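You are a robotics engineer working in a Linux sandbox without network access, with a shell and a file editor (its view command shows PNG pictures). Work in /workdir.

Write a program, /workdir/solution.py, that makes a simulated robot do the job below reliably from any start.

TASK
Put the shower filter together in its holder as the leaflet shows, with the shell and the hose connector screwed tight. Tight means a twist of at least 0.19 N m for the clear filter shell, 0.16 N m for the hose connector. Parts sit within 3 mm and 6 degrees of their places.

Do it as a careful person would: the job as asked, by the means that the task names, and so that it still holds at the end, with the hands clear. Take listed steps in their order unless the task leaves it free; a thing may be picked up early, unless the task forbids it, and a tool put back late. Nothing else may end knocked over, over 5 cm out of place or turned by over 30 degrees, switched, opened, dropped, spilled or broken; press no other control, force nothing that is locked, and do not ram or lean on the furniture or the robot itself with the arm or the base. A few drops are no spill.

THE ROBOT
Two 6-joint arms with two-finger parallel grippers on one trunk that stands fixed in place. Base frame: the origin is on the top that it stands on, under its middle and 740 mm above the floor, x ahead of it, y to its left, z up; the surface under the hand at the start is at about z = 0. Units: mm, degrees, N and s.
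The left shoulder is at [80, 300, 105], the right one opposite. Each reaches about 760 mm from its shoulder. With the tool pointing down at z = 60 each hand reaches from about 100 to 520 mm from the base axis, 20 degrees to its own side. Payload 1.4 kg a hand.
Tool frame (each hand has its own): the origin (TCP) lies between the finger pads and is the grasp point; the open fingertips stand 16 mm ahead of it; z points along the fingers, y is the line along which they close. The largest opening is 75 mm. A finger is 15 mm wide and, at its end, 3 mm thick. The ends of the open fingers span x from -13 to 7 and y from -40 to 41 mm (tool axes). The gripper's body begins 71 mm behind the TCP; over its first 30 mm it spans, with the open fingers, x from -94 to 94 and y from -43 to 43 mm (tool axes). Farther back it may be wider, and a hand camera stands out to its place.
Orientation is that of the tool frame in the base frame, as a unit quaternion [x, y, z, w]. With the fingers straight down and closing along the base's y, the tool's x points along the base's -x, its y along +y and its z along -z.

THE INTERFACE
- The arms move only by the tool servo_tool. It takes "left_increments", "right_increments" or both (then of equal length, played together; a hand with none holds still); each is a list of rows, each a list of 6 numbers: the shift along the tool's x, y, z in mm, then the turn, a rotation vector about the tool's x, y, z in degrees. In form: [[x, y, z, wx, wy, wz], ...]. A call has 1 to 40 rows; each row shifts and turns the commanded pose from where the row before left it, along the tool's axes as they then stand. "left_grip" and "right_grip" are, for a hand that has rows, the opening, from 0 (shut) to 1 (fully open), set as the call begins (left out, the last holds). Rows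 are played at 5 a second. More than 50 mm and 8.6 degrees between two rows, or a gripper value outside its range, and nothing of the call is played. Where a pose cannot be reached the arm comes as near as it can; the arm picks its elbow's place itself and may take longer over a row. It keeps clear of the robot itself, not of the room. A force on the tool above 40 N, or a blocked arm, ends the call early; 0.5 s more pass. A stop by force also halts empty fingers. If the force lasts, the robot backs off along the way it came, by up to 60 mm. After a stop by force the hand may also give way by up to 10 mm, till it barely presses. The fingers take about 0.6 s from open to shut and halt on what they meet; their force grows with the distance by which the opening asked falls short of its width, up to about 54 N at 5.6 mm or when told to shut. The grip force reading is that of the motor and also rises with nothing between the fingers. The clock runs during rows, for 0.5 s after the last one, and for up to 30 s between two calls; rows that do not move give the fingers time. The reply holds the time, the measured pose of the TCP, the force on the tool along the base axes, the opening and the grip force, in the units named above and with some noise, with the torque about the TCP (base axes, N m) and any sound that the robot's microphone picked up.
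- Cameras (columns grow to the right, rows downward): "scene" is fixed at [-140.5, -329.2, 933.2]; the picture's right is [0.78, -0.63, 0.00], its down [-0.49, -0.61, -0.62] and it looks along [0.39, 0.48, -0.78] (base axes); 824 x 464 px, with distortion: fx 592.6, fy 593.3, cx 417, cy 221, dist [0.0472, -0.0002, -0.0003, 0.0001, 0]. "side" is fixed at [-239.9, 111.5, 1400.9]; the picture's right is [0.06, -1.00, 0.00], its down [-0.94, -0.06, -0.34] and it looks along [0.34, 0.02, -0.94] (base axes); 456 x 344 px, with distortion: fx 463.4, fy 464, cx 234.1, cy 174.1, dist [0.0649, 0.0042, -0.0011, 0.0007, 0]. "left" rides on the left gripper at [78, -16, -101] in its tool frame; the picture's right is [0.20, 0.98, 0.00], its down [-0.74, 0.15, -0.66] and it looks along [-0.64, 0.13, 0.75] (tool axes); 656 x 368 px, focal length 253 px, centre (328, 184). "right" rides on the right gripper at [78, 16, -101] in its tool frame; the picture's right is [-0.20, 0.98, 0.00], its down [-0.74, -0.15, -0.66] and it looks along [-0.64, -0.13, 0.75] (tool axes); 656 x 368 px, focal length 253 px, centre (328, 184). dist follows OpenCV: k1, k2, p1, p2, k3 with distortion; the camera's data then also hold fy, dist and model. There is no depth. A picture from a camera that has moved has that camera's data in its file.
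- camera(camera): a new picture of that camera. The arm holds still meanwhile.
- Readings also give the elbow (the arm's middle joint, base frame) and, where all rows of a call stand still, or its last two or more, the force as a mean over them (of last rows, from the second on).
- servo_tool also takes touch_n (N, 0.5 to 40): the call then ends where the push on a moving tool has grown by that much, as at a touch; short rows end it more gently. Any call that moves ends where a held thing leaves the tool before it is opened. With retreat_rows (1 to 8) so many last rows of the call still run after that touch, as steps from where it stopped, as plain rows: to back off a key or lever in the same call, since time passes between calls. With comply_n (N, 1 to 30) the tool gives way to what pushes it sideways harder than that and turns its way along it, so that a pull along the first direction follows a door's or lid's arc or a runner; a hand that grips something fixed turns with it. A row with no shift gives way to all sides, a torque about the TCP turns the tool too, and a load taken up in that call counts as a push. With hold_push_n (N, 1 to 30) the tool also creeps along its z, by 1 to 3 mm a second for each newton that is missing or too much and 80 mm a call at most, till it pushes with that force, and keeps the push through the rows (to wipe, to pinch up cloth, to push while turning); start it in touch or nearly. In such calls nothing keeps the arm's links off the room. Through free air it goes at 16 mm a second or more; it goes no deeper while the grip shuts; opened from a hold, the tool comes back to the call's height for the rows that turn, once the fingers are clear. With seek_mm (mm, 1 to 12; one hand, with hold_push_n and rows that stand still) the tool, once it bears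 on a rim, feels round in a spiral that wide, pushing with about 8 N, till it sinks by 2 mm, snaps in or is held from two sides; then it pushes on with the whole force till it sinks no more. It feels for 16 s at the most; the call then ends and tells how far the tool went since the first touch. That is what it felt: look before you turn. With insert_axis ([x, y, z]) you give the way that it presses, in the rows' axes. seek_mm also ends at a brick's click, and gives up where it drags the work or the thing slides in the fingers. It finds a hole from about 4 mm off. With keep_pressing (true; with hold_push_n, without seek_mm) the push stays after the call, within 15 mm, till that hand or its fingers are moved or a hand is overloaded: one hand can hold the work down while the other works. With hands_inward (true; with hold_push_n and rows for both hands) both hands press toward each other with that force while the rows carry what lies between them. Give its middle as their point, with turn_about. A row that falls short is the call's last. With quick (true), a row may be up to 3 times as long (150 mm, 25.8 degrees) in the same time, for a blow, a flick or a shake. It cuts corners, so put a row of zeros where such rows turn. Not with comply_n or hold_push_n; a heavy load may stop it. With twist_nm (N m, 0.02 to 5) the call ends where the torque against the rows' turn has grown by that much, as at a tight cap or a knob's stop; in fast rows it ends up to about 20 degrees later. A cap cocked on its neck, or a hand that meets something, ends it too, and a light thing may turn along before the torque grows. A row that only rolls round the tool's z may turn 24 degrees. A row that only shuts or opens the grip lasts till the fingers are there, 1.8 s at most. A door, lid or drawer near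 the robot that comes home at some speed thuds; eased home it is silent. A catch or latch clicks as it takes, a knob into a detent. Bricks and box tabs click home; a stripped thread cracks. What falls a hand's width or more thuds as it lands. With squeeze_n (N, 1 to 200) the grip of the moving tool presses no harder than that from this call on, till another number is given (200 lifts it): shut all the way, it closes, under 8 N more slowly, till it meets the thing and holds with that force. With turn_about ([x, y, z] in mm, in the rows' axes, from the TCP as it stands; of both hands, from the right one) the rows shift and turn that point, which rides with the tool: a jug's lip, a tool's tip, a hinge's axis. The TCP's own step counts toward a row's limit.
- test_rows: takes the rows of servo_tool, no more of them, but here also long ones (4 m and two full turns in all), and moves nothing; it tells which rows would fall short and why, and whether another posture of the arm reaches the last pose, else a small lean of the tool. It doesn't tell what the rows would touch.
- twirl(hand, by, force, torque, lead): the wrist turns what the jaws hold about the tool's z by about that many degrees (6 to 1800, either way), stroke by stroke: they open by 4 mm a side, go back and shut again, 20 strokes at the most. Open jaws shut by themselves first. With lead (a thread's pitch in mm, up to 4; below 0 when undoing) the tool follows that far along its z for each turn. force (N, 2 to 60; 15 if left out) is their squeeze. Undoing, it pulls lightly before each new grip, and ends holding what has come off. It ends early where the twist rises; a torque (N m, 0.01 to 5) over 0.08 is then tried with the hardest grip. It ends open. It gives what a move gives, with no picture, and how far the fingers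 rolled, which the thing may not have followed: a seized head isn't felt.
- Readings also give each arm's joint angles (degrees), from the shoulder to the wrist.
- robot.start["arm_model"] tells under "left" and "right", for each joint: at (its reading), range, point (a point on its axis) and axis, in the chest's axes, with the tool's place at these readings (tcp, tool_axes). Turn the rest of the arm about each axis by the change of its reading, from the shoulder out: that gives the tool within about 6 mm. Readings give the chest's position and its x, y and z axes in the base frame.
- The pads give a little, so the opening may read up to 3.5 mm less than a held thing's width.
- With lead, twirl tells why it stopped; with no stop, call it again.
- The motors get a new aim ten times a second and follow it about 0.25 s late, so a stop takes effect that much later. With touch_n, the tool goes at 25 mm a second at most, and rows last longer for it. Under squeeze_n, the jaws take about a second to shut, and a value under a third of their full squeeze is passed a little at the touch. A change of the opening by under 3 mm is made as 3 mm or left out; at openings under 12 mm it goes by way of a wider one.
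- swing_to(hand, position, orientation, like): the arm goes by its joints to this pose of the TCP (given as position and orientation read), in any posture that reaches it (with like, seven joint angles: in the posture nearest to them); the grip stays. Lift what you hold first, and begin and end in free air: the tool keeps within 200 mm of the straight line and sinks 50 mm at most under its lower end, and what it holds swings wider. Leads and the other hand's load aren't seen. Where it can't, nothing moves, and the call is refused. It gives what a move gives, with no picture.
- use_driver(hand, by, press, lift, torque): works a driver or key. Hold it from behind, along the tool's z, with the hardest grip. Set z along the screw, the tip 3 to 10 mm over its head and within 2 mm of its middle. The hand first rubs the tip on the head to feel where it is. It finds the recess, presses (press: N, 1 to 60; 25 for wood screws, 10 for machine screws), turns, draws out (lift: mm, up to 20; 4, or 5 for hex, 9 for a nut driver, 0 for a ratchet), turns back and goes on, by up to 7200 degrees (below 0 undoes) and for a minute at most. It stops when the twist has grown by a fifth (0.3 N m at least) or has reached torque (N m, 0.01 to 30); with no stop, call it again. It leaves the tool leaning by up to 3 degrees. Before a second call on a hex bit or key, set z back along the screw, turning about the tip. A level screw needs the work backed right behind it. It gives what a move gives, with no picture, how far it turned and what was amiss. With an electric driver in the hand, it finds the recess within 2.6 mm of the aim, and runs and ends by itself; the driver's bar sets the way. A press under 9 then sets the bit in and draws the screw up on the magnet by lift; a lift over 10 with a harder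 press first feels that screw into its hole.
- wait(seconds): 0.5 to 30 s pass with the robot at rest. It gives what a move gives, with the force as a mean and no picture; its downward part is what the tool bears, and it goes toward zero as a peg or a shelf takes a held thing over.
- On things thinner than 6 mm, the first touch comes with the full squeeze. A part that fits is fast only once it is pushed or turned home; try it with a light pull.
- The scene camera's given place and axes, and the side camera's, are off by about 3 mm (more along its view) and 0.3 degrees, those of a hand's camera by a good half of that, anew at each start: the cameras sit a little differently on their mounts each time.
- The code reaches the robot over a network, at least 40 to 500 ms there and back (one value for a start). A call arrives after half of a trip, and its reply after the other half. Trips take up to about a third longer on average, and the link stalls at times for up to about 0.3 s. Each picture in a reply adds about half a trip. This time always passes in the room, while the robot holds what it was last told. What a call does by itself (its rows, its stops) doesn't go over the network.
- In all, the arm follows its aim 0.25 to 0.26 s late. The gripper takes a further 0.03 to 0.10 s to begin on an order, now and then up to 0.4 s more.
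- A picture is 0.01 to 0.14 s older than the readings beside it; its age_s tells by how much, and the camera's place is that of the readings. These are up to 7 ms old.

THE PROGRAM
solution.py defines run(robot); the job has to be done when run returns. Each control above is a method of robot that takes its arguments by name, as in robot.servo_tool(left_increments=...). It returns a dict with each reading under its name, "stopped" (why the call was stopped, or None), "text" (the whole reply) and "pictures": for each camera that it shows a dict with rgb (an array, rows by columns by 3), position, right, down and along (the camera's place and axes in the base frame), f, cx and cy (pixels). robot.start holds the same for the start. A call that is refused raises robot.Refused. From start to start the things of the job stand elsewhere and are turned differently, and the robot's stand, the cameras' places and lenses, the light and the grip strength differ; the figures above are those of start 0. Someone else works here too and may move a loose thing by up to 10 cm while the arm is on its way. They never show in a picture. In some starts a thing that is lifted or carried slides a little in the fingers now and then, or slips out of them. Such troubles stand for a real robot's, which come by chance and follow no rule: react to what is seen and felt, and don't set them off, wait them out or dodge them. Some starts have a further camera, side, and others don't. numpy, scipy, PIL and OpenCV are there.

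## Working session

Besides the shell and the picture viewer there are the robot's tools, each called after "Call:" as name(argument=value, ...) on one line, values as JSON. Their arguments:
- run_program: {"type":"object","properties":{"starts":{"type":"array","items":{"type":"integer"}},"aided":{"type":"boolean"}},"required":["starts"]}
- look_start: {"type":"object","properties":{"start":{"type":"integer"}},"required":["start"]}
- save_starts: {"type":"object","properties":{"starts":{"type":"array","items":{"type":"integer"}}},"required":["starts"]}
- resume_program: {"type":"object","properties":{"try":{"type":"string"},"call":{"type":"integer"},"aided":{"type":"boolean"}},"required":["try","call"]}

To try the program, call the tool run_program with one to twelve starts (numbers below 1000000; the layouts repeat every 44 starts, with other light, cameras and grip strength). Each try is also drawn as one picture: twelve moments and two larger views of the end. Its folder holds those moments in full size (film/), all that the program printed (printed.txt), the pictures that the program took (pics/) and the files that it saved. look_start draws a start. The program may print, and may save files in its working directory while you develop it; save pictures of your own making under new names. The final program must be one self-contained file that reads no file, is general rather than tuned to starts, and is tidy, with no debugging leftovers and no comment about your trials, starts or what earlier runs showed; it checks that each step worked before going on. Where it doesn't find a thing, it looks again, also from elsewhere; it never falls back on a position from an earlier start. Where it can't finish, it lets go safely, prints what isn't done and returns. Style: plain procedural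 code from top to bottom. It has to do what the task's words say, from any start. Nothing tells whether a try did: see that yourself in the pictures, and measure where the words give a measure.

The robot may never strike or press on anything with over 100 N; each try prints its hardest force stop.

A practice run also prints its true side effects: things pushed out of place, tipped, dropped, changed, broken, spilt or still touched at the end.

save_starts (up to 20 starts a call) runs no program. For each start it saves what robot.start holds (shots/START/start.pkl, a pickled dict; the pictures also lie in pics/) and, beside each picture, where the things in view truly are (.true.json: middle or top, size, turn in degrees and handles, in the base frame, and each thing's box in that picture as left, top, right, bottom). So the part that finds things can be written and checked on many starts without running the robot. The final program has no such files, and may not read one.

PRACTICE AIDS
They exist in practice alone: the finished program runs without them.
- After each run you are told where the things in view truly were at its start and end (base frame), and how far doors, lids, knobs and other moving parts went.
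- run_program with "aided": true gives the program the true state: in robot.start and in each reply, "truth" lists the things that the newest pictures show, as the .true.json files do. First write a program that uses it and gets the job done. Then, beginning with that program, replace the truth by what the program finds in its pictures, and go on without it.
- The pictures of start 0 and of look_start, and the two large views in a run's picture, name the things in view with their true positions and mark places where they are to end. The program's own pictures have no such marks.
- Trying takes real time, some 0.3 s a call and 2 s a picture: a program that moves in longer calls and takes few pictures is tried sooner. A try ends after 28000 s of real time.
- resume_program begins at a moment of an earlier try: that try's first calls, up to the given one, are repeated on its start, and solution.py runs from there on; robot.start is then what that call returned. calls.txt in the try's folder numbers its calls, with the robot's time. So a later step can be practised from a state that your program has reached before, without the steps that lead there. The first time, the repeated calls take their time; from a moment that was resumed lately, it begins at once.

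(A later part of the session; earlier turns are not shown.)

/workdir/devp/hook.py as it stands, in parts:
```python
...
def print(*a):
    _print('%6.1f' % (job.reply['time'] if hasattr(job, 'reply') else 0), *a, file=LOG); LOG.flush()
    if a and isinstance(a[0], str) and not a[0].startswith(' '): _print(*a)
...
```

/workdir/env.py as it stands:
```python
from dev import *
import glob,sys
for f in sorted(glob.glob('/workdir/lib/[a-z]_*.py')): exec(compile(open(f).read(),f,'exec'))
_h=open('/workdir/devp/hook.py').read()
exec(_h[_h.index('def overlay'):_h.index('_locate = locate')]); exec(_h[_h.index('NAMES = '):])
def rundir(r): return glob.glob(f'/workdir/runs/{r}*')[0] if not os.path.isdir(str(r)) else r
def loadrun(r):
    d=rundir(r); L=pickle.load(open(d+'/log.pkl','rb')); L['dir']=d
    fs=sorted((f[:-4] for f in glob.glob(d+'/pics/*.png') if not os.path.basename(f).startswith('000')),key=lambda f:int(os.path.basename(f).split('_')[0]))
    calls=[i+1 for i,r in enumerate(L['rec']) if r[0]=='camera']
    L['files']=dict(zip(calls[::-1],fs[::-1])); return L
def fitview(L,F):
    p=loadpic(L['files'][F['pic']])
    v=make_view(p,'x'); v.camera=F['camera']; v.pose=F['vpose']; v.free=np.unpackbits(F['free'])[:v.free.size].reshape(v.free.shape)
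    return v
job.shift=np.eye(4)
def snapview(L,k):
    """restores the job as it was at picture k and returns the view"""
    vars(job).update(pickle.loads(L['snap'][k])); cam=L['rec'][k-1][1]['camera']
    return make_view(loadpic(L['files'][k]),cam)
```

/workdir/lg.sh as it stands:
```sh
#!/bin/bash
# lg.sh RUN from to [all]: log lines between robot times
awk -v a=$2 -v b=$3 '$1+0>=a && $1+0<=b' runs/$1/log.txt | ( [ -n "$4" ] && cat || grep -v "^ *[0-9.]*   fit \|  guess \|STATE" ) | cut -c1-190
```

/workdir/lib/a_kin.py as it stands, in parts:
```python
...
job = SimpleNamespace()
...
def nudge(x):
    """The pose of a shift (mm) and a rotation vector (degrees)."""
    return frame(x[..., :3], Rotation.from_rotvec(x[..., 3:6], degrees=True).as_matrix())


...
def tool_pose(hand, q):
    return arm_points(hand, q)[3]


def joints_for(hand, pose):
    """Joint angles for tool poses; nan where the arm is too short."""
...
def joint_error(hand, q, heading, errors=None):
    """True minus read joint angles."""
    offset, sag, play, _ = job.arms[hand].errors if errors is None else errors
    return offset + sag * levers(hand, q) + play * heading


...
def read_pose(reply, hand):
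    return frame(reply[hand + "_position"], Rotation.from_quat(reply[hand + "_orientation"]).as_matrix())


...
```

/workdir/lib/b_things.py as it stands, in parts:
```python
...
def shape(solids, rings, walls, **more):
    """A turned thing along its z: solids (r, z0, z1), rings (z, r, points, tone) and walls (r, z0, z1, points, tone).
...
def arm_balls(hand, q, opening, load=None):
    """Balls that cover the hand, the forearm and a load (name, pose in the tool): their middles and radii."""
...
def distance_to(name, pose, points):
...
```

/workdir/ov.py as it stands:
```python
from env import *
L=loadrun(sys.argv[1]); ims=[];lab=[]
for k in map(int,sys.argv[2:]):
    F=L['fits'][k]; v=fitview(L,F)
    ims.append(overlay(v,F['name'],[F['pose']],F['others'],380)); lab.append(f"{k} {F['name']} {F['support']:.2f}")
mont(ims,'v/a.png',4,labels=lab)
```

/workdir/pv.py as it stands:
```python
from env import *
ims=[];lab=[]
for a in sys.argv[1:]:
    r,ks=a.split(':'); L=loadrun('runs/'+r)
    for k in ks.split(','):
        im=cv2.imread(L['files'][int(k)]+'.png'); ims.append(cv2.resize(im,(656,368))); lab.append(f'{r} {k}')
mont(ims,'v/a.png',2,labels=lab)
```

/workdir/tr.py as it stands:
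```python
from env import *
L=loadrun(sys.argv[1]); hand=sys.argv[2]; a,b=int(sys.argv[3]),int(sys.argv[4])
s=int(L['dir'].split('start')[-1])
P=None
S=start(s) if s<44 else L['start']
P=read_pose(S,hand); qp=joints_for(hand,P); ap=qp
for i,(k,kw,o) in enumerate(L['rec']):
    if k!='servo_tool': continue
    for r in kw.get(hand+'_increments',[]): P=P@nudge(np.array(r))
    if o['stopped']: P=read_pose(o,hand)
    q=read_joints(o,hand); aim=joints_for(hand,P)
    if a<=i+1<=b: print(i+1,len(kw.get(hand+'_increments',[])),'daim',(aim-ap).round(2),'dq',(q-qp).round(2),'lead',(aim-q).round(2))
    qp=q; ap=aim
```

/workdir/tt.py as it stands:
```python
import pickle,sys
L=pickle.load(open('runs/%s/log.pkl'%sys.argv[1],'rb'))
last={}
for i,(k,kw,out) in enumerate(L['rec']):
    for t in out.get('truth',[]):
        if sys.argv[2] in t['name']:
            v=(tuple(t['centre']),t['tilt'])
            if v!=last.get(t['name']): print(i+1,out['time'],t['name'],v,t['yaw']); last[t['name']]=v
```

```bash
cd /workdir && ./lg.sh 021_start1 380 760 all | grep -v "STATE\|guess\|see_part" | head -80
```

```text
 383.0   >> inspect ['shell', 'right'] call 163
 397.7   fit 143 pic 166 right fit_on_table connector sup 0.00 0 [-0.  0.  0. -0.  0.  0.] at [ 426.  -272.4   -5.1]
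 397.7   fit 144 pic 166 right fit_on_table connector sup 0.00 0 [-0.  0.  0. -0.  0.  0.] at [ 426.  -272.4   -5.1]
 397.7   detect shell pic 166 ['right'] 0.31 (array([314., 566.,  30.]), array([-1. ,  0.1,  0. ])) [([201.0, 87.0, 51.0], 0)]
 397.7   fit 145 pic 166 right fit_on_table shell sup 0.02 113 [-6.1  2.6 -0.1  0.  -0.  -0. ] at [263.3  91.6  -0.1]
 397.7   fit 146 pic 166 right fit_on_table shell sup 0.06 87 [-3.3  1.7  0.4 -0.  -0.  -0. ] at [298.3 589.    0.4]
 397.7   fit 147 pic 166 right fit_on_table shell sup 0.15 100 [ 0.5 -0.4 -8.4 -3.6 -0.  -0. ] at [265.  566.1  29.1]
 397.7   fit 148 pic 166 right fit_on_table shell sup 0.21 77 [-0.1 -0.8  5.9  0.8  0.  -0. ] at [355.5 567.   29.7]
 397.7   >> find ['shell'] call 166
 405.4   detect shell pic 169 ['scene', 'side'] 1.44 (array([210.,  91.,  50.]), array([0., 0., 1.])) [([201.0, 87.0, 51.0], 0)]
 405.4   >> inspect ['shell', 'left'] call 169
 411.7   fit 149 pic 171 left fit_on_table connector sup 0.42 136 [-3.2  1.3  0.1 -0.  -0.   0. ] at [ 433.7 -283.6   -4.9]
 411.7   fit 150 pic 171 left fit_on_table connector sup 0.44 136 [ 4.  -5.6  2.6  0.  -0.   0. ] at [ 430.2 -277.9   -2.5]
 411.7   detect shell pic 171 ['left'] 0.27 (array([ 131., -520.,   30.]), array([-0.,  1.,  0.])) [([201.0, 87.0, 51.0], 0)]
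 411.7   fit 151 pic 171 left fit_on_table shell sup 0.33 153 [ 0.1  3.3  0.3 -0.  -0.3  0. ] at [198.   92.1   0.3]
 411.7  plan shell left 40 True 15 upright
 411.7   >> take ['shell'] call 171
 418.0   fit 152 pic 174 left fit_on_table shell sup 0.15 173 [-0.6  3.5  0.1  0.1 -0.3 -0. ] at [212.8  83.8   0.4]
 418.0   fit 153 pic 174 left fit_on_table shell sup 0.25 172 [ 0.7  1.3  2.7  0.5 -0.1  0. ] at [199.4  92.7   3. ]
 424.3   fit 154 pic 178 left fit_on_table shell sup 0.21 168 [-0.9 -0.9  0.  -0.2  0.4  0. ] at [208.8  86.6   3.1]
 424.3   fit 155 pic 178 left fit_on_table shell sup 0.25 156 [-0.4 -0.9 -0.1 -0.   0.2  0. ] at [198.5  92.2   2.9]
 432.2   fit 156 pic 183 left see_load shell sup 0.24 121 [-2.6 -1.5 -3.9 -0.5  2.2 -0. ] at [194.3  97.5  15.6]
 432.2   >> seat ['left'] call 183
 438.7   fit 157 pic 185 left sight_holder holder sup 0.00 0 [0. 0. 0. 0. 0. 0.] at [ 308.3 -152.     0. ]
 438.7   fit 158 pic 185 left see_load shell sup 0.25 103 [-0.5  0.1  0.   0.1  0.6 -0. ] at [ 307.7 -151.6  148.7]
 438.7   fit 159 pic 185 left see_seated sleeve sup 0.55 24 [ 1.4  1.9  0.3 -0.2  0.1  0. ] at [ 309.6 -150.    55.3]
 438.7    off [-2.79 -1.62 14.72] tilt [ 0.4 -0.5]
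 458.1    trimmed [-1.36 -0.1  -2.13]
 458.1   fit 160 pic 195 left sight_holder holder sup 0.00 0 [0. 0. 0. 0. 0. 0.] at [ 308.3 -152.     0. ]
 458.1   fit 161 pic 195 left see_load shell sup 0.22 124 [ 0.6 -0.2 -0.9 -0.4  1.7 -0. ] at [ 309.6 -150.4  131. ]
 458.1   fit 162 pic 195 left see_seated sleeve sup 0.00 0 [0. 0. 0. 0. 0. 0.] at [ 308.3 -152.    55. ]
 458.1    off [-1.08 -0.5  -3.04] tilt [ 1.6 -0.8]
 475.6    trimmed [-0.73 -0.66 -2.45]
 475.6   fit 163 pic 204 left sight_holder holder sup 0.00 0 [0. 0. 0. 0. 0. 0.] at [ 308.3 -152.     0. ]
 475.6   fit 164 pic 204 left see_load shell sup 0.23 125 [-0.1  0.2 -0.  -0.1  0.   0. ] at [ 309.9 -150.7  131.2]
 475.6   fit 165 pic 204 left see_seated sleeve sup 0.00 0 [0. 0. 0. 0. 0. 0.] at [ 308.3 -152.    55. ]
 475.6    off [-0.67 -0.52 -2.45] tilt [1.3 0.7]
 478.5    dip [ 310.8 -149.2  123.6] 122.0 [-0.1, 0.14, 0.08]
 480.8    low [-0.3  2.4 -6.8] 104.4 [1.53, -3.12, 0.51]
 482.9    low [ 0.2  2.5 -7. ] 85.2 [1.56, -2.87, 0.29]
 485.1    low [ 0.8  1.4 -4.8] 66.0 [2.49, -3.61, -0.72]
 485.1   fit 166 pic 209 left sight_holder holder sup 0.61 45 [1.2 1.5 1.2 0.6 0.2 0.4] at [ 309.4 -150.5    1.2]
 485.1   fit 167 pic 209 left see_load shell sup 0.23 123 [-2.8  0.  -2.6  0.1  1.2 -0. ] at [ 307.5 -149.3   58.7]
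 485.1    off [-1.61  3.5  -5.44] tilt [ 1.2 -1.3]
 502.6    trimmed [-0.43 -0.57 -0.81]
 502.6   fit 168 pic 218 left sight_holder holder sup 0.66 26 [1.9 1.9 0.1 0.5 0.4 0.2] at [ 310.1 -150.1    0.1]
 502.6   fit 169 pic 218 left see_load shell sup 0.32 105 [-1.1 -0.3 -1.4  0.   1.1  0. ] at [ 307.8 -152.8   61.8]
 502.6    off [-1.51 -0.2  -2.2 ] tilt [ 1.8 -0.7]
 521.7    trimmed [-1.82  2.8  -4.07]
 521.7   fit 170 pic 228 left sight_holder holder sup 0.63 27 [ 1.5  1.3 -0.3  0.6  0.2  0.1] at [ 309.8 -150.7   -0.3]
 521.7   fit 171 pic 228 left see_load shell sup 0.27 99 [-1.1  0.1 -1.8  0.1  0.8  0. ] at [ 306.4 -149.4   58.4]
 521.7    off [-2.65  3.63 -5.81] tilt [ 1.3 -1.3]
 540.3    trimmed [-1.37  0.67 -0.36]
 540.3   fit 172 pic 238 left sight_holder holder sup 0.00 0 [0. 0. 0. 0. 0. 0.] at [ 308.3 -152.     0. ]
 540.3   fit 173 pic 238 left see_load shell sup 0.29 100 [-0.5 -0.1 -0.2  0.   0.4  0. ] at [ 307.5 -152.    63.6]
 540.3    off [-1.82  0.91 -0.55] tilt [ 0.3 -0.5]
 557.8    trimmed [ 0.36 -1.21  1.04]
 557.8   fit 174 pic 247 left sight_holder holder sup 0.00 0 [0. 0. 0. 0. 0. 0.] at [ 308.3 -152.     0. ]
 557.8   fit 175 pic 247 left see_load shell sup 0.29 99 [ 0.2  0.1  0.1 -0.  -0.3 -0. ] at [ 309.7 -154.2   65.3]
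 557.8    off [ 0.57 -1.26  1.15] tilt [0.  0.3]
 575.4    trimmed [-0.07 -0.49  1.38]
 578.1    dip [ 308.1 -152.5   61.8] 52.0 [-1.01, 2.09, 3.42]
 582.3    started [ 310.7 -154.4   61. ] [0.02, -0.02, 0.02]
 584.8    dip [ 312.9 -153.9   68.1] 71.95898325706811 [1.6, -1.46, -0.52]
 591.5    dip [ 304.9 -150.2   67.1] 68.0 [-0.31, 0.9, -0.21]
 591.5   fit 176 pic 261 left sight_holder holder sup 0.00 0 [0. 0. 0. 0. 0. 0.] at [ 308.3 -152.     0. ]
 591.5   fit 177 pic 261 left see_load shell sup 0.27 99 [-0.2 -0.  -0.1 -0.   0.4  0. ] at [ 305.5 -150.7   67.2]
 591.5    off [-3.7   2.19  3.05] tilt [ 0.7 -0.9]
 608.5    trimmed [-2.08  0.66 -2.87]
 608.5   fit 178 pic 270 left sight_holder holder sup 0.00 0 [0. 0. 0. 0. 0. 0.] at [ 308.3 -152.     0. ]
 608.5   fit 179 pic 270 left see_load shell sup 0.29 96 [-0.5 -0.1  0.  -0.   0.1  0. ] at [ 306.8 -152.1   61.4]
 608.5    off [-2.51  0.91 -2.86] tilt [ 1.  -1.2]
 626.0    trimmed [-1.17  4.57 -4.75]
 626.0   fit 180 pic 279 left sight_holder holder sup 0.66 20 [ 2.9  1.2 -0.3  0.4  0.3  0.1] at [ 311.2 -150.7   -0.3]
 626.0   fit 181 pic 279 left see_load shell sup 0.29 95 [-0.9 -0.8 -1.7  0.   0.3 -0. ] at [ 306.8 -148.2   57.5]
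 626.0    off [-2.41  4.6  -6.39] tilt [ 1.4 -2. ]
 645.3    trimmed [-0.9   2.48 -0.92]
 645.3   fit 182 pic 289 left sight_holder holder sup 0.00 0 [0. 0. 0. 0. 0. 0.] at [ 308.3 -152.     0. ]
 645.3   fit 183 pic 289 left see_load shell sup 0.31 117 [ 1.4 -0.1  0.3  0.4 -0.5 -0. ] at [ 309.5 -151.5   63.1]
 645.3    off [ 0.21  1.56 -0.68] tilt [-0.2 -0.7]
```

```bash
cd /workdir && sed -i "s/out\['time'\]/out.get('time')/" tt.py; ./lg.sh 021_start13 0 130 | grep -v see_part; ls runs/021_start13/film; grep -n "camera" runs/021_start13/calls.txt | head -20 | tr '\n' ' '
```

```text
   9.1   detect leaflet pic 4 ['scene', 'side', 'scene', 'side'] 1.64 (array([620.,  91.,   0.]), array([0., 0., 1.])) []
   9.1   detect holder pic 4 ['scene', 'side', 'scene', 'side'] 2.70 (array([307.,  41.,  30.]), array([0., 0., 1.])) []
   9.1   detect strainer pic 4 ['scene', 'side', 'scene', 'side'] 2.71 (array([319., -77.,  14.]), array([0., 0., 1.])) [([315.0, -73.0, 14.0], 0)]
   9.1   detect sleeve pic 4 ['scene', 'side', 'scene', 'side'] 1.83 (array([311., 122.,  38.]), array([0., 0., 1.])) [([306.0, 126.0, 38.0], 0)]
   9.1   detect core pic 4 ['scene', 'side', 'scene', 'side'] 1.64 (array([342., 215.,  38.]), array([0., 0., 1.])) [([337.0, 218.0, 38.0], 0)]
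   9.1   detect shell pic 4 ['scene', 'side', 'scene', 'side'] 2.81 (array([164.,  37.,  30.]), array([0.7, 0.7, 0. ])) [([159.0, 37.0, 29.0], 90)]
   9.1   detect connector pic 4 ['scene', 'side', 'scene', 'side'] 3.14 (array([ 214., -162.,   18.]), array([0., 0., 1.])) [([212.0, -160.0, 18.0], 0)]
   9.1   >> learn_arm ['left'] call 4
  40.0   >> learn_arm ['right'] call 12
  71.0   >> inspect ['core', 'left'] call 21
  84.2   detect core pic 24 ['left'] 0.58 (array([324., 220.,  38.]), array([0., 0., 1.])) [([337.0, 218.0, 38.0], 0)]
  84.2   >> inspect ['sleeve', 'left'] call 24
  88.6   detect sleeve pic 26 ['left'] 0.53 (array([293., 128.,  38.]), array([0., 0., 1.])) [([306.0, 126.0, 38.0], 0)]
  88.6   >> inspect ['shell', 'right'] call 26
 102.7   detect shell pic 29 ['right'] 0.30 (array([65., 71., 30.]), array([0.7, 0.7, 0. ])) [([82.0, 61.0, 44.0], 121)]
 102.7   >> inspect ['strainer', 'right'] call 29
 108.7   detect strainer pic 31 ['right'] 0.69 (array([303., -74.,  14.]), array([0., 0., 1.])) [([315.0, -73.0, 14.0], 0)]
 108.7   >> inspect ['connector', 'right'] call 31
 113.5   detect connector pic 33 ['right'] 0.76 (array([ 202., -160.,   18.]), array([0., 0., 1.])) [([212.0, -160.0, 18.0], 0)]
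 113.5   >> find ['shell'] call 33
 120.5   detect shell pic 36 ['scene', 'side'] 1.07 (array([73., 55., 30.]), array([0.4, 0.9, 0. ])) [([81.0, 62.0, 44.0], 121)]
 120.5   >> inspect ['shell', 'left'] call 36
 129.6   detect shell pic 38 ['left'] 0.79 (array([72., 46., 30.]), array([-0.2, -1. ,  0. ])) [([81.0, 62.0, 44.0], 121)]
 129.6   >> inspect ['strainer', 'right'] call 38
00_0s.png
01_29s.png
02_48s.png
03_71s.png
04_103s.png
05_121s.png
06_159s.png
07_191s.png
08_239s.png
09_299s.png
10_355s.png
11_439s.png
3:3 9.6 s camera 4:4 10.3 s camera 6:6 23.7 s camera 8:8 29.3 s camera 10:10 35.2 s camera 12:12 40.5 s camera 15:15 55.4 s camera 17:17 60.8 s camera 19:19 66.6 s camera 21:21 71.5 s camera 24:24 84.7 s camera 26:26 89.1 s camera 29:29 103.2 s camera 31:31 109.2 s camera 33:33 114.1 s camera 35:35 121.0 s camera 36:36 121.7 s camera 38:38 130.1 s camera 41:41 146.8 s camera 45:45 154.2 s camera 
```

```bash
cd /workdir && python3 tt.py 021_start5 sleeve | head -30;  ./lg.sh 021_start5 294 400 all | grep " fit "; python3 pv.py 021_start5:140,149,157,165 2>&1 | tail -1; grep camera runs/021_start5/calls.txt | tail -n +30 | head -25 | tr '\n' ' '
```

```text
1 4.4 pleated sleeve ((409.0, -30.0, 38.0), 0) 152.0
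137 343.1 pleated sleeve ((408.0, -29.0, 53.0), 1) 152.0
138 None pleated sleeve ((408.0, -29.0, 53.0), 0) 152.0
139 350.7 pleated sleeve ((303.0, 237.0, 167.0), 2) -175.0
141 353.3 pleated sleeve ((299.0, 241.0, 158.0), 1) -175.0
142 355.5 pleated sleeve ((302.0, 239.0, 158.0), 1) -175.0
143 357.6 pleated sleeve ((302.0, 240.0, 158.0), 1) -175.0
144 359.8 pleated sleeve ((302.0, 239.0, 157.0), 1) -175.0
145 361.9 pleated sleeve ((302.0, 240.0, 157.0), 1) -175.0
146 364.1 pleated sleeve ((303.0, 241.0, 157.0), 1) -174.0
148 366.9 pleated sleeve ((304.0, 241.0, 156.0), 1) -174.0
150 369.8 pleated sleeve ((304.0, 239.0, 156.0), 1) -175.0
152 372.9 pleated sleeve ((306.0, 239.0, 142.0), 4) -175.0
153 375.3 pleated sleeve ((303.0, 241.0, 121.0), 1) -175.0
154 377.5 pleated sleeve ((303.0, 240.0, 104.0), 0) -175.0
155 379.6 pleated sleeve ((303.0, 240.0, 92.0), 0) -175.0
157 381.8 pleated sleeve ((304.0, 240.0, 92.0), 1) -175.0
158 384.0 pleated sleeve ((305.0, 239.0, 93.0), 2) -175.0
159 386.2 pleated sleeve ((306.0, 239.0, 93.0), 3) -175.0
160 388.3 pleated sleeve ((306.0, 239.0, 93.0), 4) -175.0
161 390.5 pleated sleeve ((307.0, 239.0, 94.0), 5) -175.0
162 392.6 pleated sleeve ((308.0, 239.0, 94.0), 7) -174.0
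163 394.2 pleated sleeve ((309.0, 238.0, 94.0), 8) -174.0
164 395.8 pleated sleeve ((310.0, 238.0, 95.0), 11) -174.0
165 398.0 pleated sleeve ((311.0, 238.0, 95.0), 12) -174.0
167 400.6 pleated sleeve ((307.0, 239.0, 94.0), 6) -175.0
168 402.1 pleated sleeve ((308.0, 239.0, 94.0), 7) -175.0
169 403.7 pleated sleeve ((308.0, 238.0, 94.0), 8) -175.0
170 405.2 pleated sleeve ((309.0, 238.0, 94.0), 9) -175.0
171 406.8 pleated sleeve ((310.0, 238.0, 95.0), 10) -175.0
 294.3   fit 115 pic 114 left fit_on_table connector sup 0.00 0 [ 0.  0.  0. -0. -0. -0.] at [308.9 132.5   0.3]
 294.3   fit 116 pic 114 left fit_on_table connector sup 0.00 0 [ 0.  0.  0. -0. -0. -0.] at [308.9 132.5   0.3]
 294.3   fit 117 pic 114 left fit_on_table sleeve sup 0.30 126 [-1.8  0.3  2.8 -0.2  0.  -0. ] at [418.3 -32.4   0.4]
 294.3   fit 118 pic 114 left fit_on_table sleeve sup 0.30 126 [-1.5 -0.2  2.  -0.5 -0.1 -0. ] at [417.4 -32.3   2. ]
 294.3   fit 119 pic 114 left fit_on_table sleeve sup 0.12 100 [ 1.9  1.7 -5.6  6.8  0.   0. ] at [393.6 -31.6  18.6]
 294.3   fit 120 pic 114 left fit_on_table sleeve sup 0.10 128 [2.1 7.2 5.9 6.3 0.1 0. ] at [468.2 -40.5  18.4]
 307.0   fit 121 pic 119 left fit_on_table sleeve sup 0.30 128 [-3.8 -0.1  2.5 -0.1  0.   0. ] at [414.3 -32.2   2.9]
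 307.0   fit 122 pic 119 left fit_on_table sleeve sup 0.29 128 [ 0.8 -2.1  0.7 -0.1 -0.1 -0. ] at [417.5 -34.6   1.2]
 330.6   fit 123 pic 131 left fit_on_table sleeve sup 0.29 123 [-3.3 -0.6 -0.4 -0.2 -0.1 -0. ] at [414.7 -32.2   2.5]
 330.6   fit 124 pic 131 left fit_on_table sleeve sup 0.27 124 [ 0.4  0.2  0.5 -0.2  0.1  0. ] at [414.8 -32.2   3.4]
 343.1   fit 125 pic 138 left see_load sleeve sup 0.28 86 [ 2.4 -0.2 -0.1  0.   0.4 -0. ] at [415.6 -32.9  18.2]
 350.7   fit 126 pic 140 left sight_holder holder sup 0.45 76 [-0.5  1.   0.1 -0.3  0.6 -0.1] at [310.2 239.9   0.1]
 350.7   fit 127 pic 140 left see_load sleeve sup 0.14 88 [-8.  -0.2 -0.6  0.2  4.8 -0. ] at [310.9 237.  157. ]
 350.7   fit 128 pic 140 left see_load sleeve sup 0.21 95 [-10.7  -0.1 -13.3   0.6   5.8  -0. ] at [308.7 237.6 144.2]
 350.7   fit 129 pic 140 left see_seated core sup 0.25 26 [-0.2  1.5  0.  -0.1 -0.  -0. ] at [310.4 240.1  55. ]
 364.1   fit 130 pic 147 left sight_holder holder sup 0.44 68 [-0.1  0.4  0.9  0.  -0.1  0.3] at [310.5 238.9   0.9]
 364.1   fit 131 pic 147 left see_load sleeve sup 0.22 95 [-0.9  0.5 -0.1  0.5  0.9  0. ] at [309.2 240.6 133.5]
 364.1   fit 132 pic 147 left see_seated core sup 0.39 22 [-0.1  0.8  0.  -0.  -0.  -0. ] at [310.3 239.2  55. ]
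 366.9   fit 133 pic 149 left sight_holder holder sup 0.42 68 [-0.3 -1.   0.  -0.2  0.  -0. ] at [310.1 237.5   0. ]
 366.9   fit 134 pic 149 left see_load sleeve sup 0.23 95 [-0.   0.  -0.2  0.3 -0.2 -0. ] at [310.1 240.1 133. ]
 366.9   fit 135 pic 149 left see_seated core sup 0.38 22 [-0.2 -0.   0.  -0.  -0.   0. ] at [310.3 238.7  55. ]
 369.8   fit 136 pic 151 left sight_holder holder sup 0.45 67 [-0.3 -1.3  0.3 -0.2  0.3  0.1] at [310.1 237.4   0.3]
 369.8   fit 137 pic 151 left see_load sleeve sup 0.23 95 [ 0.  -0.1  0.1 -0.1 -0.4  0. ] at [309.8 238.5 132.7]
 369.8   fit 138 pic 151 left see_seated core sup 0.43 22 [-0.3 -0.7  0.   0.  -0.   0. ] at [310.1 238.3  55. ]
 379.6   fit 139 pic 156 left sight_holder holder sup 0.44 163 [ 0.2  0.2 -1.  -0.   0.1 -0.1] at [310.6 239.2  -1. ]
 379.6   fit 140 pic 156 left see_load sleeve sup 0.25 94 [-0.8  0.  -0.2  0.2  0.1  0. ] at [309.8 239.5  69.2]
 398.0   fit 141 pic 166 left sight_holder holder sup 0.39 147 [-0.2 -0.3 -0.4 -0.1  0.  -0.1] at [310.5 238.5  -0.4]
 398.0   fit 142 pic 166 left see_load sleeve sup 0.21 87 [-1.1  0.   0.5 -0.1 -0.1 -0. ] at [319.  236.2  72.3]
KeyError: 157
86 227.2 s camera 89 234.1 s camera 92 239.0 s camera 98 249.5 s camera 100 258.6 s camera 104 265.3 s camera 111 282.1 s camera 114 294.5 s camera 119 307.3 s camera 131 330.8 s camera 138 343.3 s camera 140 351.0 s camera 147 364.4 s camera 149 367.2 s camera 151 370.0 s camera 156 379.9 s camera 166 398.3 s camera 176 413.3 s camera 186 430.2 s camera 196 446.9 s camera 212 484.1 s camera 214 490.2 s camera 215 490.6 s camera 217 499.9 s camera 220 511.1 s camera 
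```

```bash
cd /workdir && python3 ov.py 021_start5 125 127 128 131 140 2>&1 | tail -3; cp v/a.png v/b.png; python3 pv.py 021_start5:138,140,147,156; python3 - <<'E'
import cv2,numpy as np
a=cv2.imread('/workdir/v/a.png'); b=cv2.imread('/workdir/v/b.png')
b=cv2.resize(b,(a.shape[1],int(b.shape[0]*a.shape[1]/b.shape[1])))
cv2.imwrite('/workdir/v/a.png',np.vstack([a,b]))
E
```

```text
(no output)
```

View /workdir/v/a.png

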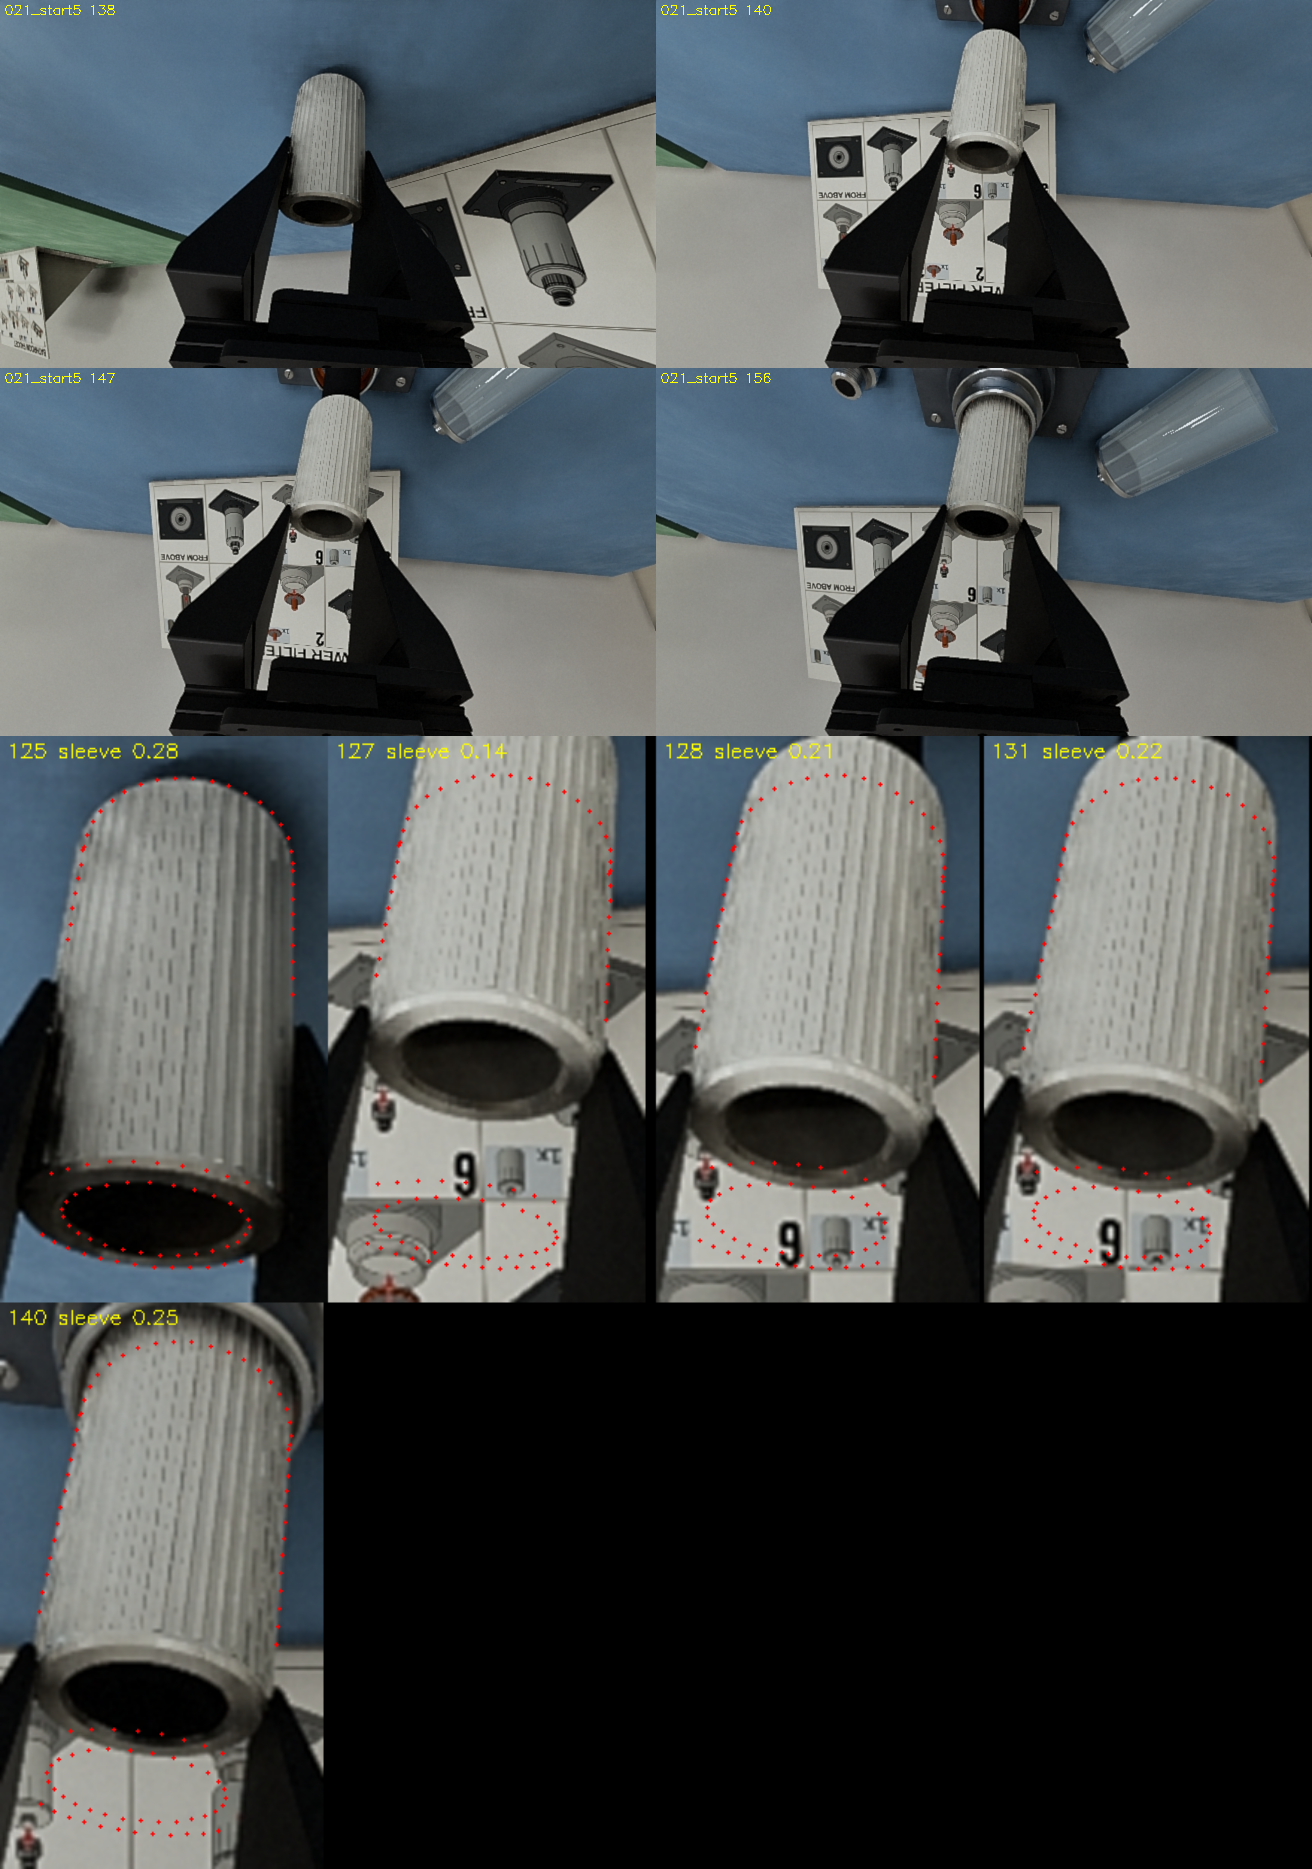

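```bash
cd /workdir && python3 pv.py 021_start13:6,12,15,19,21,24,26,29
```

```text
(no output)
```

View /workdir/v/a.png

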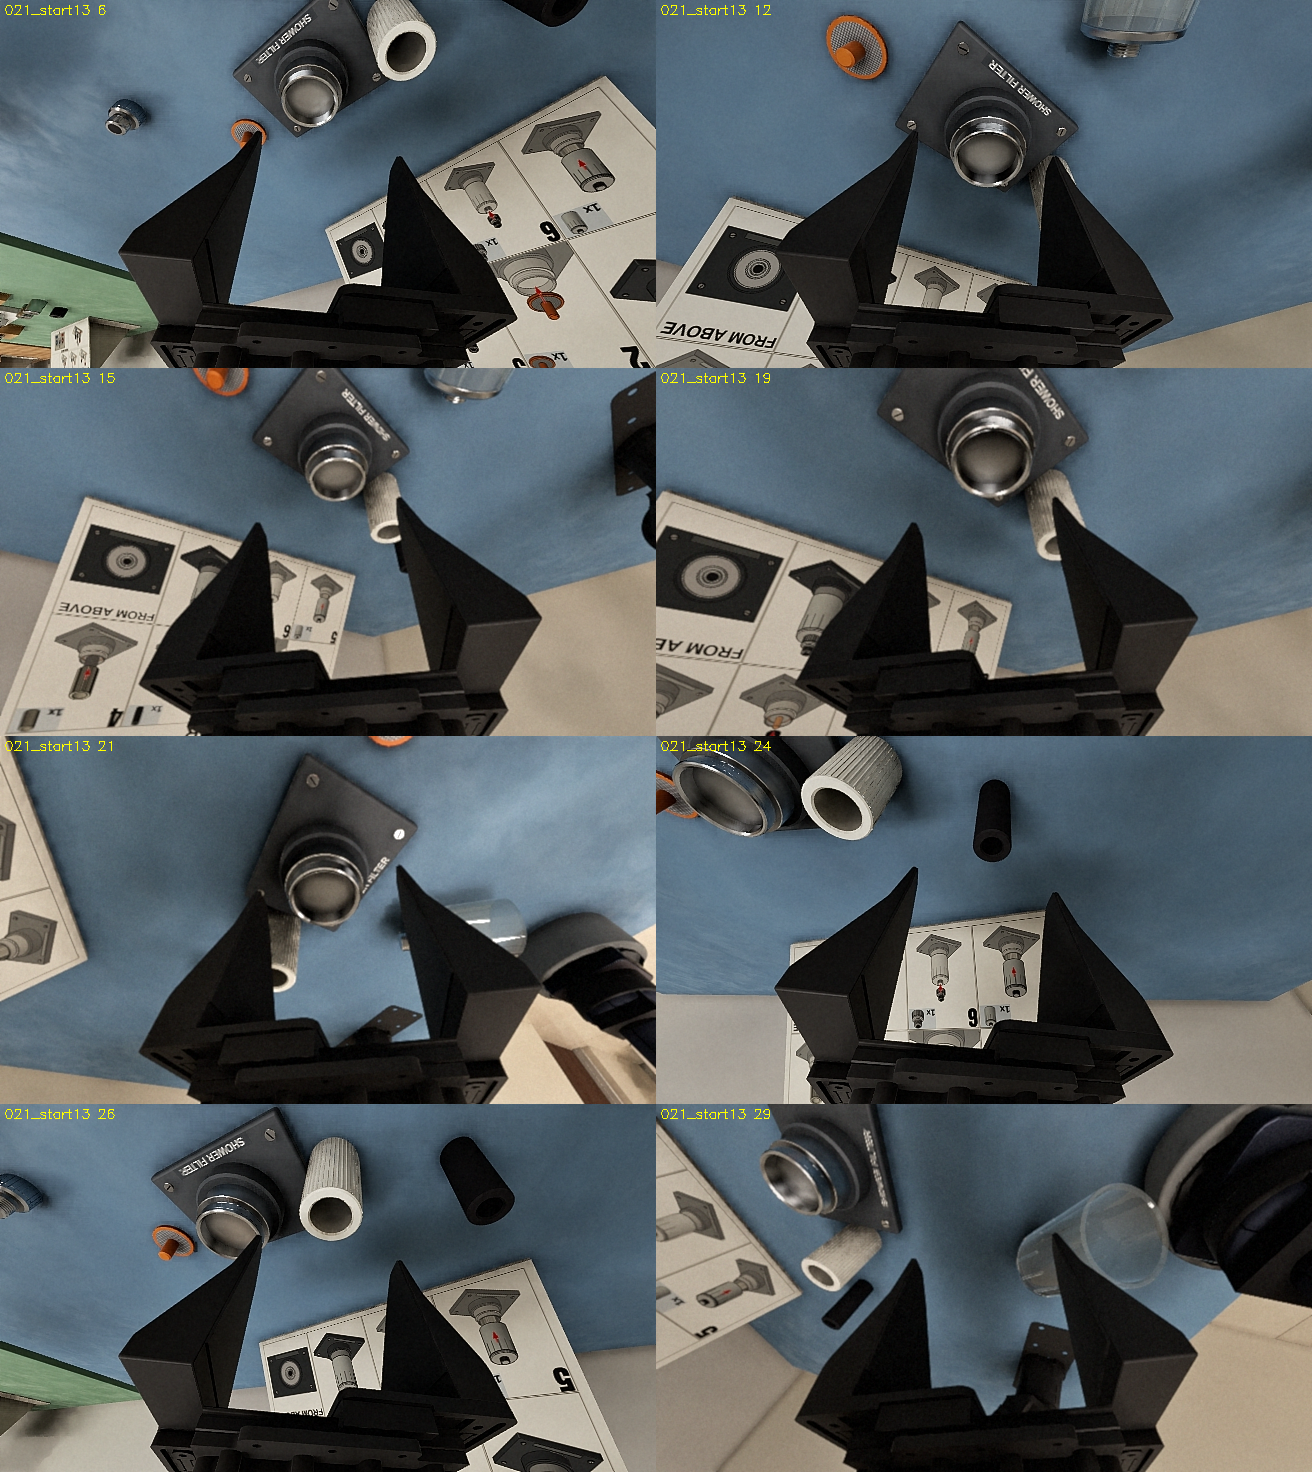

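```bash
cd /workdir && cat > pa.py <<'E'
from env import *
# pa.py RUN pic call hand name : clearance of the commanded path of a call from a thing as known at pic
L=loadrun('runs/'+sys.argv[1]); vars(job).update(pickle.loads(L['snap'][int(sys.argv[2])])); c=int(sys.argv[3]); h=sys.argv[4]; name=sys.argv[5]
k,kw,out=L['rec'][c-1]; prev=[r[2] for r in L['rec'][:c-1] if h+'_position' in r[2]][-1]
P=read_pose(prev,h); print(job.things[name][:3,3],job.things[name][:3,2])
for row in kw[h+'_increments']:
    P=P@nudge(np.array(row)); q=joints_for(h,P); q=q+joint_error(h,q,np.zeros(6))
    m,r=arm_balls(h,q,75.); d=distance_to(name,job.things[name],m)-r
    print(tool_pose(h,q)[:3,3].round(),'gap %.0f'%d.min(),d.argmin(),end=' | ')
print(out['text'][-300:])
E
python3 pa.py 021_start13 26 28 right shell
```

```text
[111.86  -0.07  29.6 ] [0.71 0.71 0.  ]
[ 239. -456.  306.] gap 349 52 | [ 254. -443.  302.] gap 355 52 | [ 269. -429.  298.] gap 361 52 | [ 282. -413.  293.] gap 366 52 | [ 295. -396.  289.] gap 370 52 | [ 306. -378.  284.] gap 374 52 | [ 315. -358.  280.] gap 378 52 | [ 323. -338.  275.] gap 380 52 | [ 329. -316.  271.] gap 380 48 | [ 334. -293.  266.] gap 370 1 | [ 336. -270.  261.] gap 353 1 | [ 336. -246.  256.] gap 334 1 | [ 334. -223.  252.] gap 315 1 | [ 330. -199.  247.] gap 295 1 | [ 324. -175.  242.] gap 274 1 | [ 315. -151.  237.] gap 253 1 | [ 305. -128.  232.] gap 232 1 | [ 292. -106.  227.] gap 211 1 | [278. -85. 222.] gap 190 1 | [261. -65. 217.] gap 171 1 | [242. -46. 212.] gap 152 1 | [222. -29. 207.] gap 137 1 | [200. -13. 202.] gap 124 1 | [177.   0. 197.] gap 113 1 | [152.  12. 192.] gap 106 1 | [126.  21. 186.] gap 103 1 | [ 99.  29. 181.] gap 104 1 | [101.  35. 158.] gap 83 1 | [103.  40. 135.] gap 63 1 | [105.  44. 111.] gap 43 1 | [105.  44. 111.]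 gap 43 1 | [105.  44. 111.] gap 43 1 | [105.  44. 111.] gap 43 1 | rip_width: 75.0
right_finger_force: 0.0
right_joint angles: [91.1, 18.5, 0.0, 85.9, 66.0, 106.7, -13.7]
right_elbow: [58.1, -196.2, 354.9]
right joints allow a turn about the tool's z of: [60.0, -50.0]
chest position: [0.0, -0.1, 105.1]
chest axes: [[1.0, 0.0, 0.0], [0.0, 1.0, 0.0], [0.0, 0.0, 1.0]]
```

```bash
cd /workdir && python3 tt.py 021_start1 shell | awk '$1>140 && $1<262' | cut -d' ' -f1,2,6- | tr '\n' ';' ; python3 pv.py 021_start1:185,204,209,247; python3 tr.py 021_start1 left 209 222
```

```text
154 354.1 ((152.0, -100.0, 29.0), 90) -69.0;155 356.4 ((153.0, -102.0, 45.0), 90) -66.0;157 366.0 ((243.0, 39.0, 166.0), 74) -7.0;158 374.1 ((303.0, 92.0, 70.0), 2) 63.0;160 376.3 ((305.0, 93.0, 61.0), 3) 63.0;161 378.9 ((303.0, 92.0, 51.0), 2) 64.0;162 380.6 ((302.0, 93.0, 51.0), 0) 64.0;165 397.7 ((201.0, 87.0, 51.0), 0) 64.0;182 432.2 ((198.0, 91.0, 62.0), 1) 61.0;184 438.7 ((301.0, -161.0, 198.0), 3) 61.0;186 441.1 ((301.0, -160.0, 167.0), 2) 61.0;187 443.2 ((301.0, -158.0, 185.0), 4) 61.0;188 445.3 ((302.0, -159.0, 180.0), 4) 61.0;189 447.4 ((303.0, -161.0, 182.0), 4) 61.0;190 449.6 ((303.0, -160.0, 182.0), 4) 61.0;191 451.7 ((302.0, -161.0, 181.0), 4) 61.0;192 453.8 ((303.0, -160.0, 182.0), 4) 61.0;193 456.0 ((302.0, -159.0, 180.0), 4) 61.0;194 458.1 ((302.0, -159.0, 183.0), 4) 61.0;196 460.7 ((302.0, -156.0, 188.0), 5) 61.0;197 462.8 ((301.0, -158.0, 187.0), 5) 61.0;198 464.9 ((302.0, -159.0, 188.0), 5) 61.0;199 467.1 ((301.0, -155.0, 179.0), 4) 61.0;200 469.2 ((303.0, -158.0, 176.0), 4) 61.0;201 471.3 ((304.0, -159.0, 183.0), 6) 61.0;202 473.4 ((303.0, -159.0, 181.0), 5) 61.0;203 475.6 ((302.0, -159.0, 184.0), 5) 61.0;204 None ((302.0, -159.0, 183.0), 5) 61.0;205 478.5 ((302.0, -160.0, 174.0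), 4) 61.0;206 480.8 ((302.0, -157.0, 148.0), 5) 61.0;207 482.9 ((302.0, -158.0, 129.0), 5) 62.0;208 485.1 ((302.0, -160.0, 110.0), 0) 62.0;211 489.8 ((303.0, -160.0, 115.0), 1) 63.0;212 492.0 ((303.0, -161.0, 115.0), 1) 63.0;213 494.1 ((303.0, -162.0, 115.0), 1) 63.0;214 496.2 ((304.0, -161.0, 116.0), 1) 63.0;215 498.4 ((303.0, -164.0, 115.0), 1) 62.0;217 502.6 ((303.0, -164.0, 114.0), 1) 62.0;218 None ((303.0, -163.0, 114.0), 1) 62.0;219 504.6 ((303.0, -163.0, 113.0), 1) 62.0;220 506.8 ((303.0, -162.0, 119.0), 2) 62.0;221 508.9 ((304.0, -162.0, 114.0), 2) 63.0;222 511.0 ((303.0, -160.0, 113.0), 1) 63.0;223 513.1 ((302.0, -160.0, 110.0), 0) 62.0;226 519.5 ((302.0, -160.0, 111.0), 0) 62.0;229 523.9 ((301.0, -160.0, 110.0), 1) 62.0;230 526.0 ((305.0, -164.0, 118.0), 3) 63.0;231 528.1 ((303.0, -162.0, 116.0), 2) 62.0;232 530.2 ((304.0, -165.0, 118.0), 3) 62.0;233 531.7 ((303.0, -165.0, 117.0), 2) 62.0;234 533.8 ((302.0, -164.0, 116.0), 2) 62.0;235 536.0 ((305.0, -162.0, 117.0), 2) 63.0;236 538.1 ((304.0, -159.0, 115.0), 2) 63.0;237 540.3 ((303.0, -162.0, 116.0), 2) 62.0;239 542.8 ((305.0, -163.0, 118.0), 3) 63.0;240 545.0 ((305.0, -161.0, 117.0), 2) 63.0;241 547.1 ((303.0, -163.0, 116.0), 2) 62.0;242 549.3 ((303.0, -165.0, 117.0), 2) 62.0;243 551.4 ((303.0, -161.0, 115.0), 2) 62.0;244 553.5 ((303.0, -163.0, 116.0), 2) 62.0;245 555.6 ((304.0, -164.0, 117.0), 2) 62.0;246 557.8 ((303.0, -165.0, 117.0), 2) 62.0;248 560.4 ((302.0, -163.0, 116.0), 2) 62.0;249 562.5 ((303.0, -164.0, 117.0), 2) 62.0;250 564.7 ((304.0, -163.0, 117.0), 2) 62.0;251 566.8 ((303.0, -161.0, 116.0), 2) 62.0;252 569.0 ((302.0, -162.0, 116.0), 2) 62.0;253 571.1 ((302.0, -163.0, 116.0), 2) 62.0;254 573.2 ((304.0, -163.0, 118.0), 2) 62.0;255 575.4 ((304.0, -163.0, 117.0), 2) 62.0;256 578.1 ((304.0, -163.0, 113.0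), 2) 62.0;257 582.3 ((304.0, -165.0, 114.0), 2) -17.0;258 584.8 ((304.0, -164.0, 120.0), 3) -17.0;259 589.0 ((302.0, -162.0, 121.0), 2) 62.0;260 591.5 ((302.0, -160.0, 120.0), 1) 62.0;210 7 daim [ 0.52  2.7  -0.81 -0.55 -0.47 -0.28] dq [ 0.04  0.07  0.16 -0.22  0.03  0.01] lead [-0.01  1.08 -1.02 -1.32  0.47  0.02]
211 7 daim [ 0.04 -0.27  0.16 -0.43 -0.78  0.01] dq [-0.03 -0.48  0.01 -0.21  0.2  -0.01] lead [ 0.05  1.28 -0.87 -1.54 -0.5   0.04]
212 7 daim [-0.03 -1.15  0.01 -0.28 -0.11 -0.01] dq [-0.01 -0.02 -0.03 -0.28  0.    0.  ] lead [ 0.03  0.15 -0.83 -1.55 -0.61  0.03]
213 7 daim [-0.01 -0.02 -0.03 -0.07 -0.12  0.  ] dq [ 0.02 -0.02  0.05 -0.02 -0.1   0.02] lead [ 0.01  0.15 -0.91 -1.59 -0.63  0.02]
214 7 daim [ 0.02 -0.02  0.05 -0.11 -0.1   0.02] dq [-0.03  0.01 -0.04 -0.06  0.17 -0.02] lead [ 0.05  0.12 -0.82 -1.65 -0.91  0.05]
215 7 daim [-0.03  0.01 -0.04 -0.03 -0.14 -0.02] dq [ 0.02 -0.05  0.06 -0.42 -0.6  -0.08] lead [ 0.    0.18 -0.92 -1.25 -0.44  0.11]
216 7 daim [ 0.02 -0.05  0.06  2.5   1.96 -0.08] dq [ 0.05  0.05 -0.07  0.25  0.32  0.07] lead [-0.02  0.08 -0.79  0.99  1.2  -0.04]
217 7 daim [ 0.05  0.05 -0.07  0.19 -1.93  0.07] dq [ 0.03 -0.03  0.07  0.03 -0.39  0.01] lead [-0.01  0.16 -0.93  1.15 -0.34  0.02]
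219 4 daim [-0.88 -2.61  3.01 -4.88  2.87 -1.36] dq [-0.45 -0.94  2.07 -2.3   1.09 -0.48] lead [-0.43 -1.51  0.01 -1.42  1.45 -0.86]
220 7 daim [ 0.45  2.73 -0.84  1.25  0.13  0.83] dq [ 0.13 -0.47  0.16 -0.07  0.3   0.09] lead [-0.12  1.69 -0.99 -0.1   1.28 -0.12]
221 7 daim [ 0.13  0.22  0.16 -1.34  0.27  0.09] dq [ 0.03  0.58  0.06 -0.23  0.19  0.02] lead [-0.01  1.33 -0.89 -1.21  1.36 -0.05]
222 7 daim [ 0.03 -0.14  0.06  2.5  -0.9   0.02] dq [-0.05 -0.11 -0.01  0.71  0.01  0.06] lead [ 0.06  1.3  -0.82  0.58  0.44 -0.09]
```

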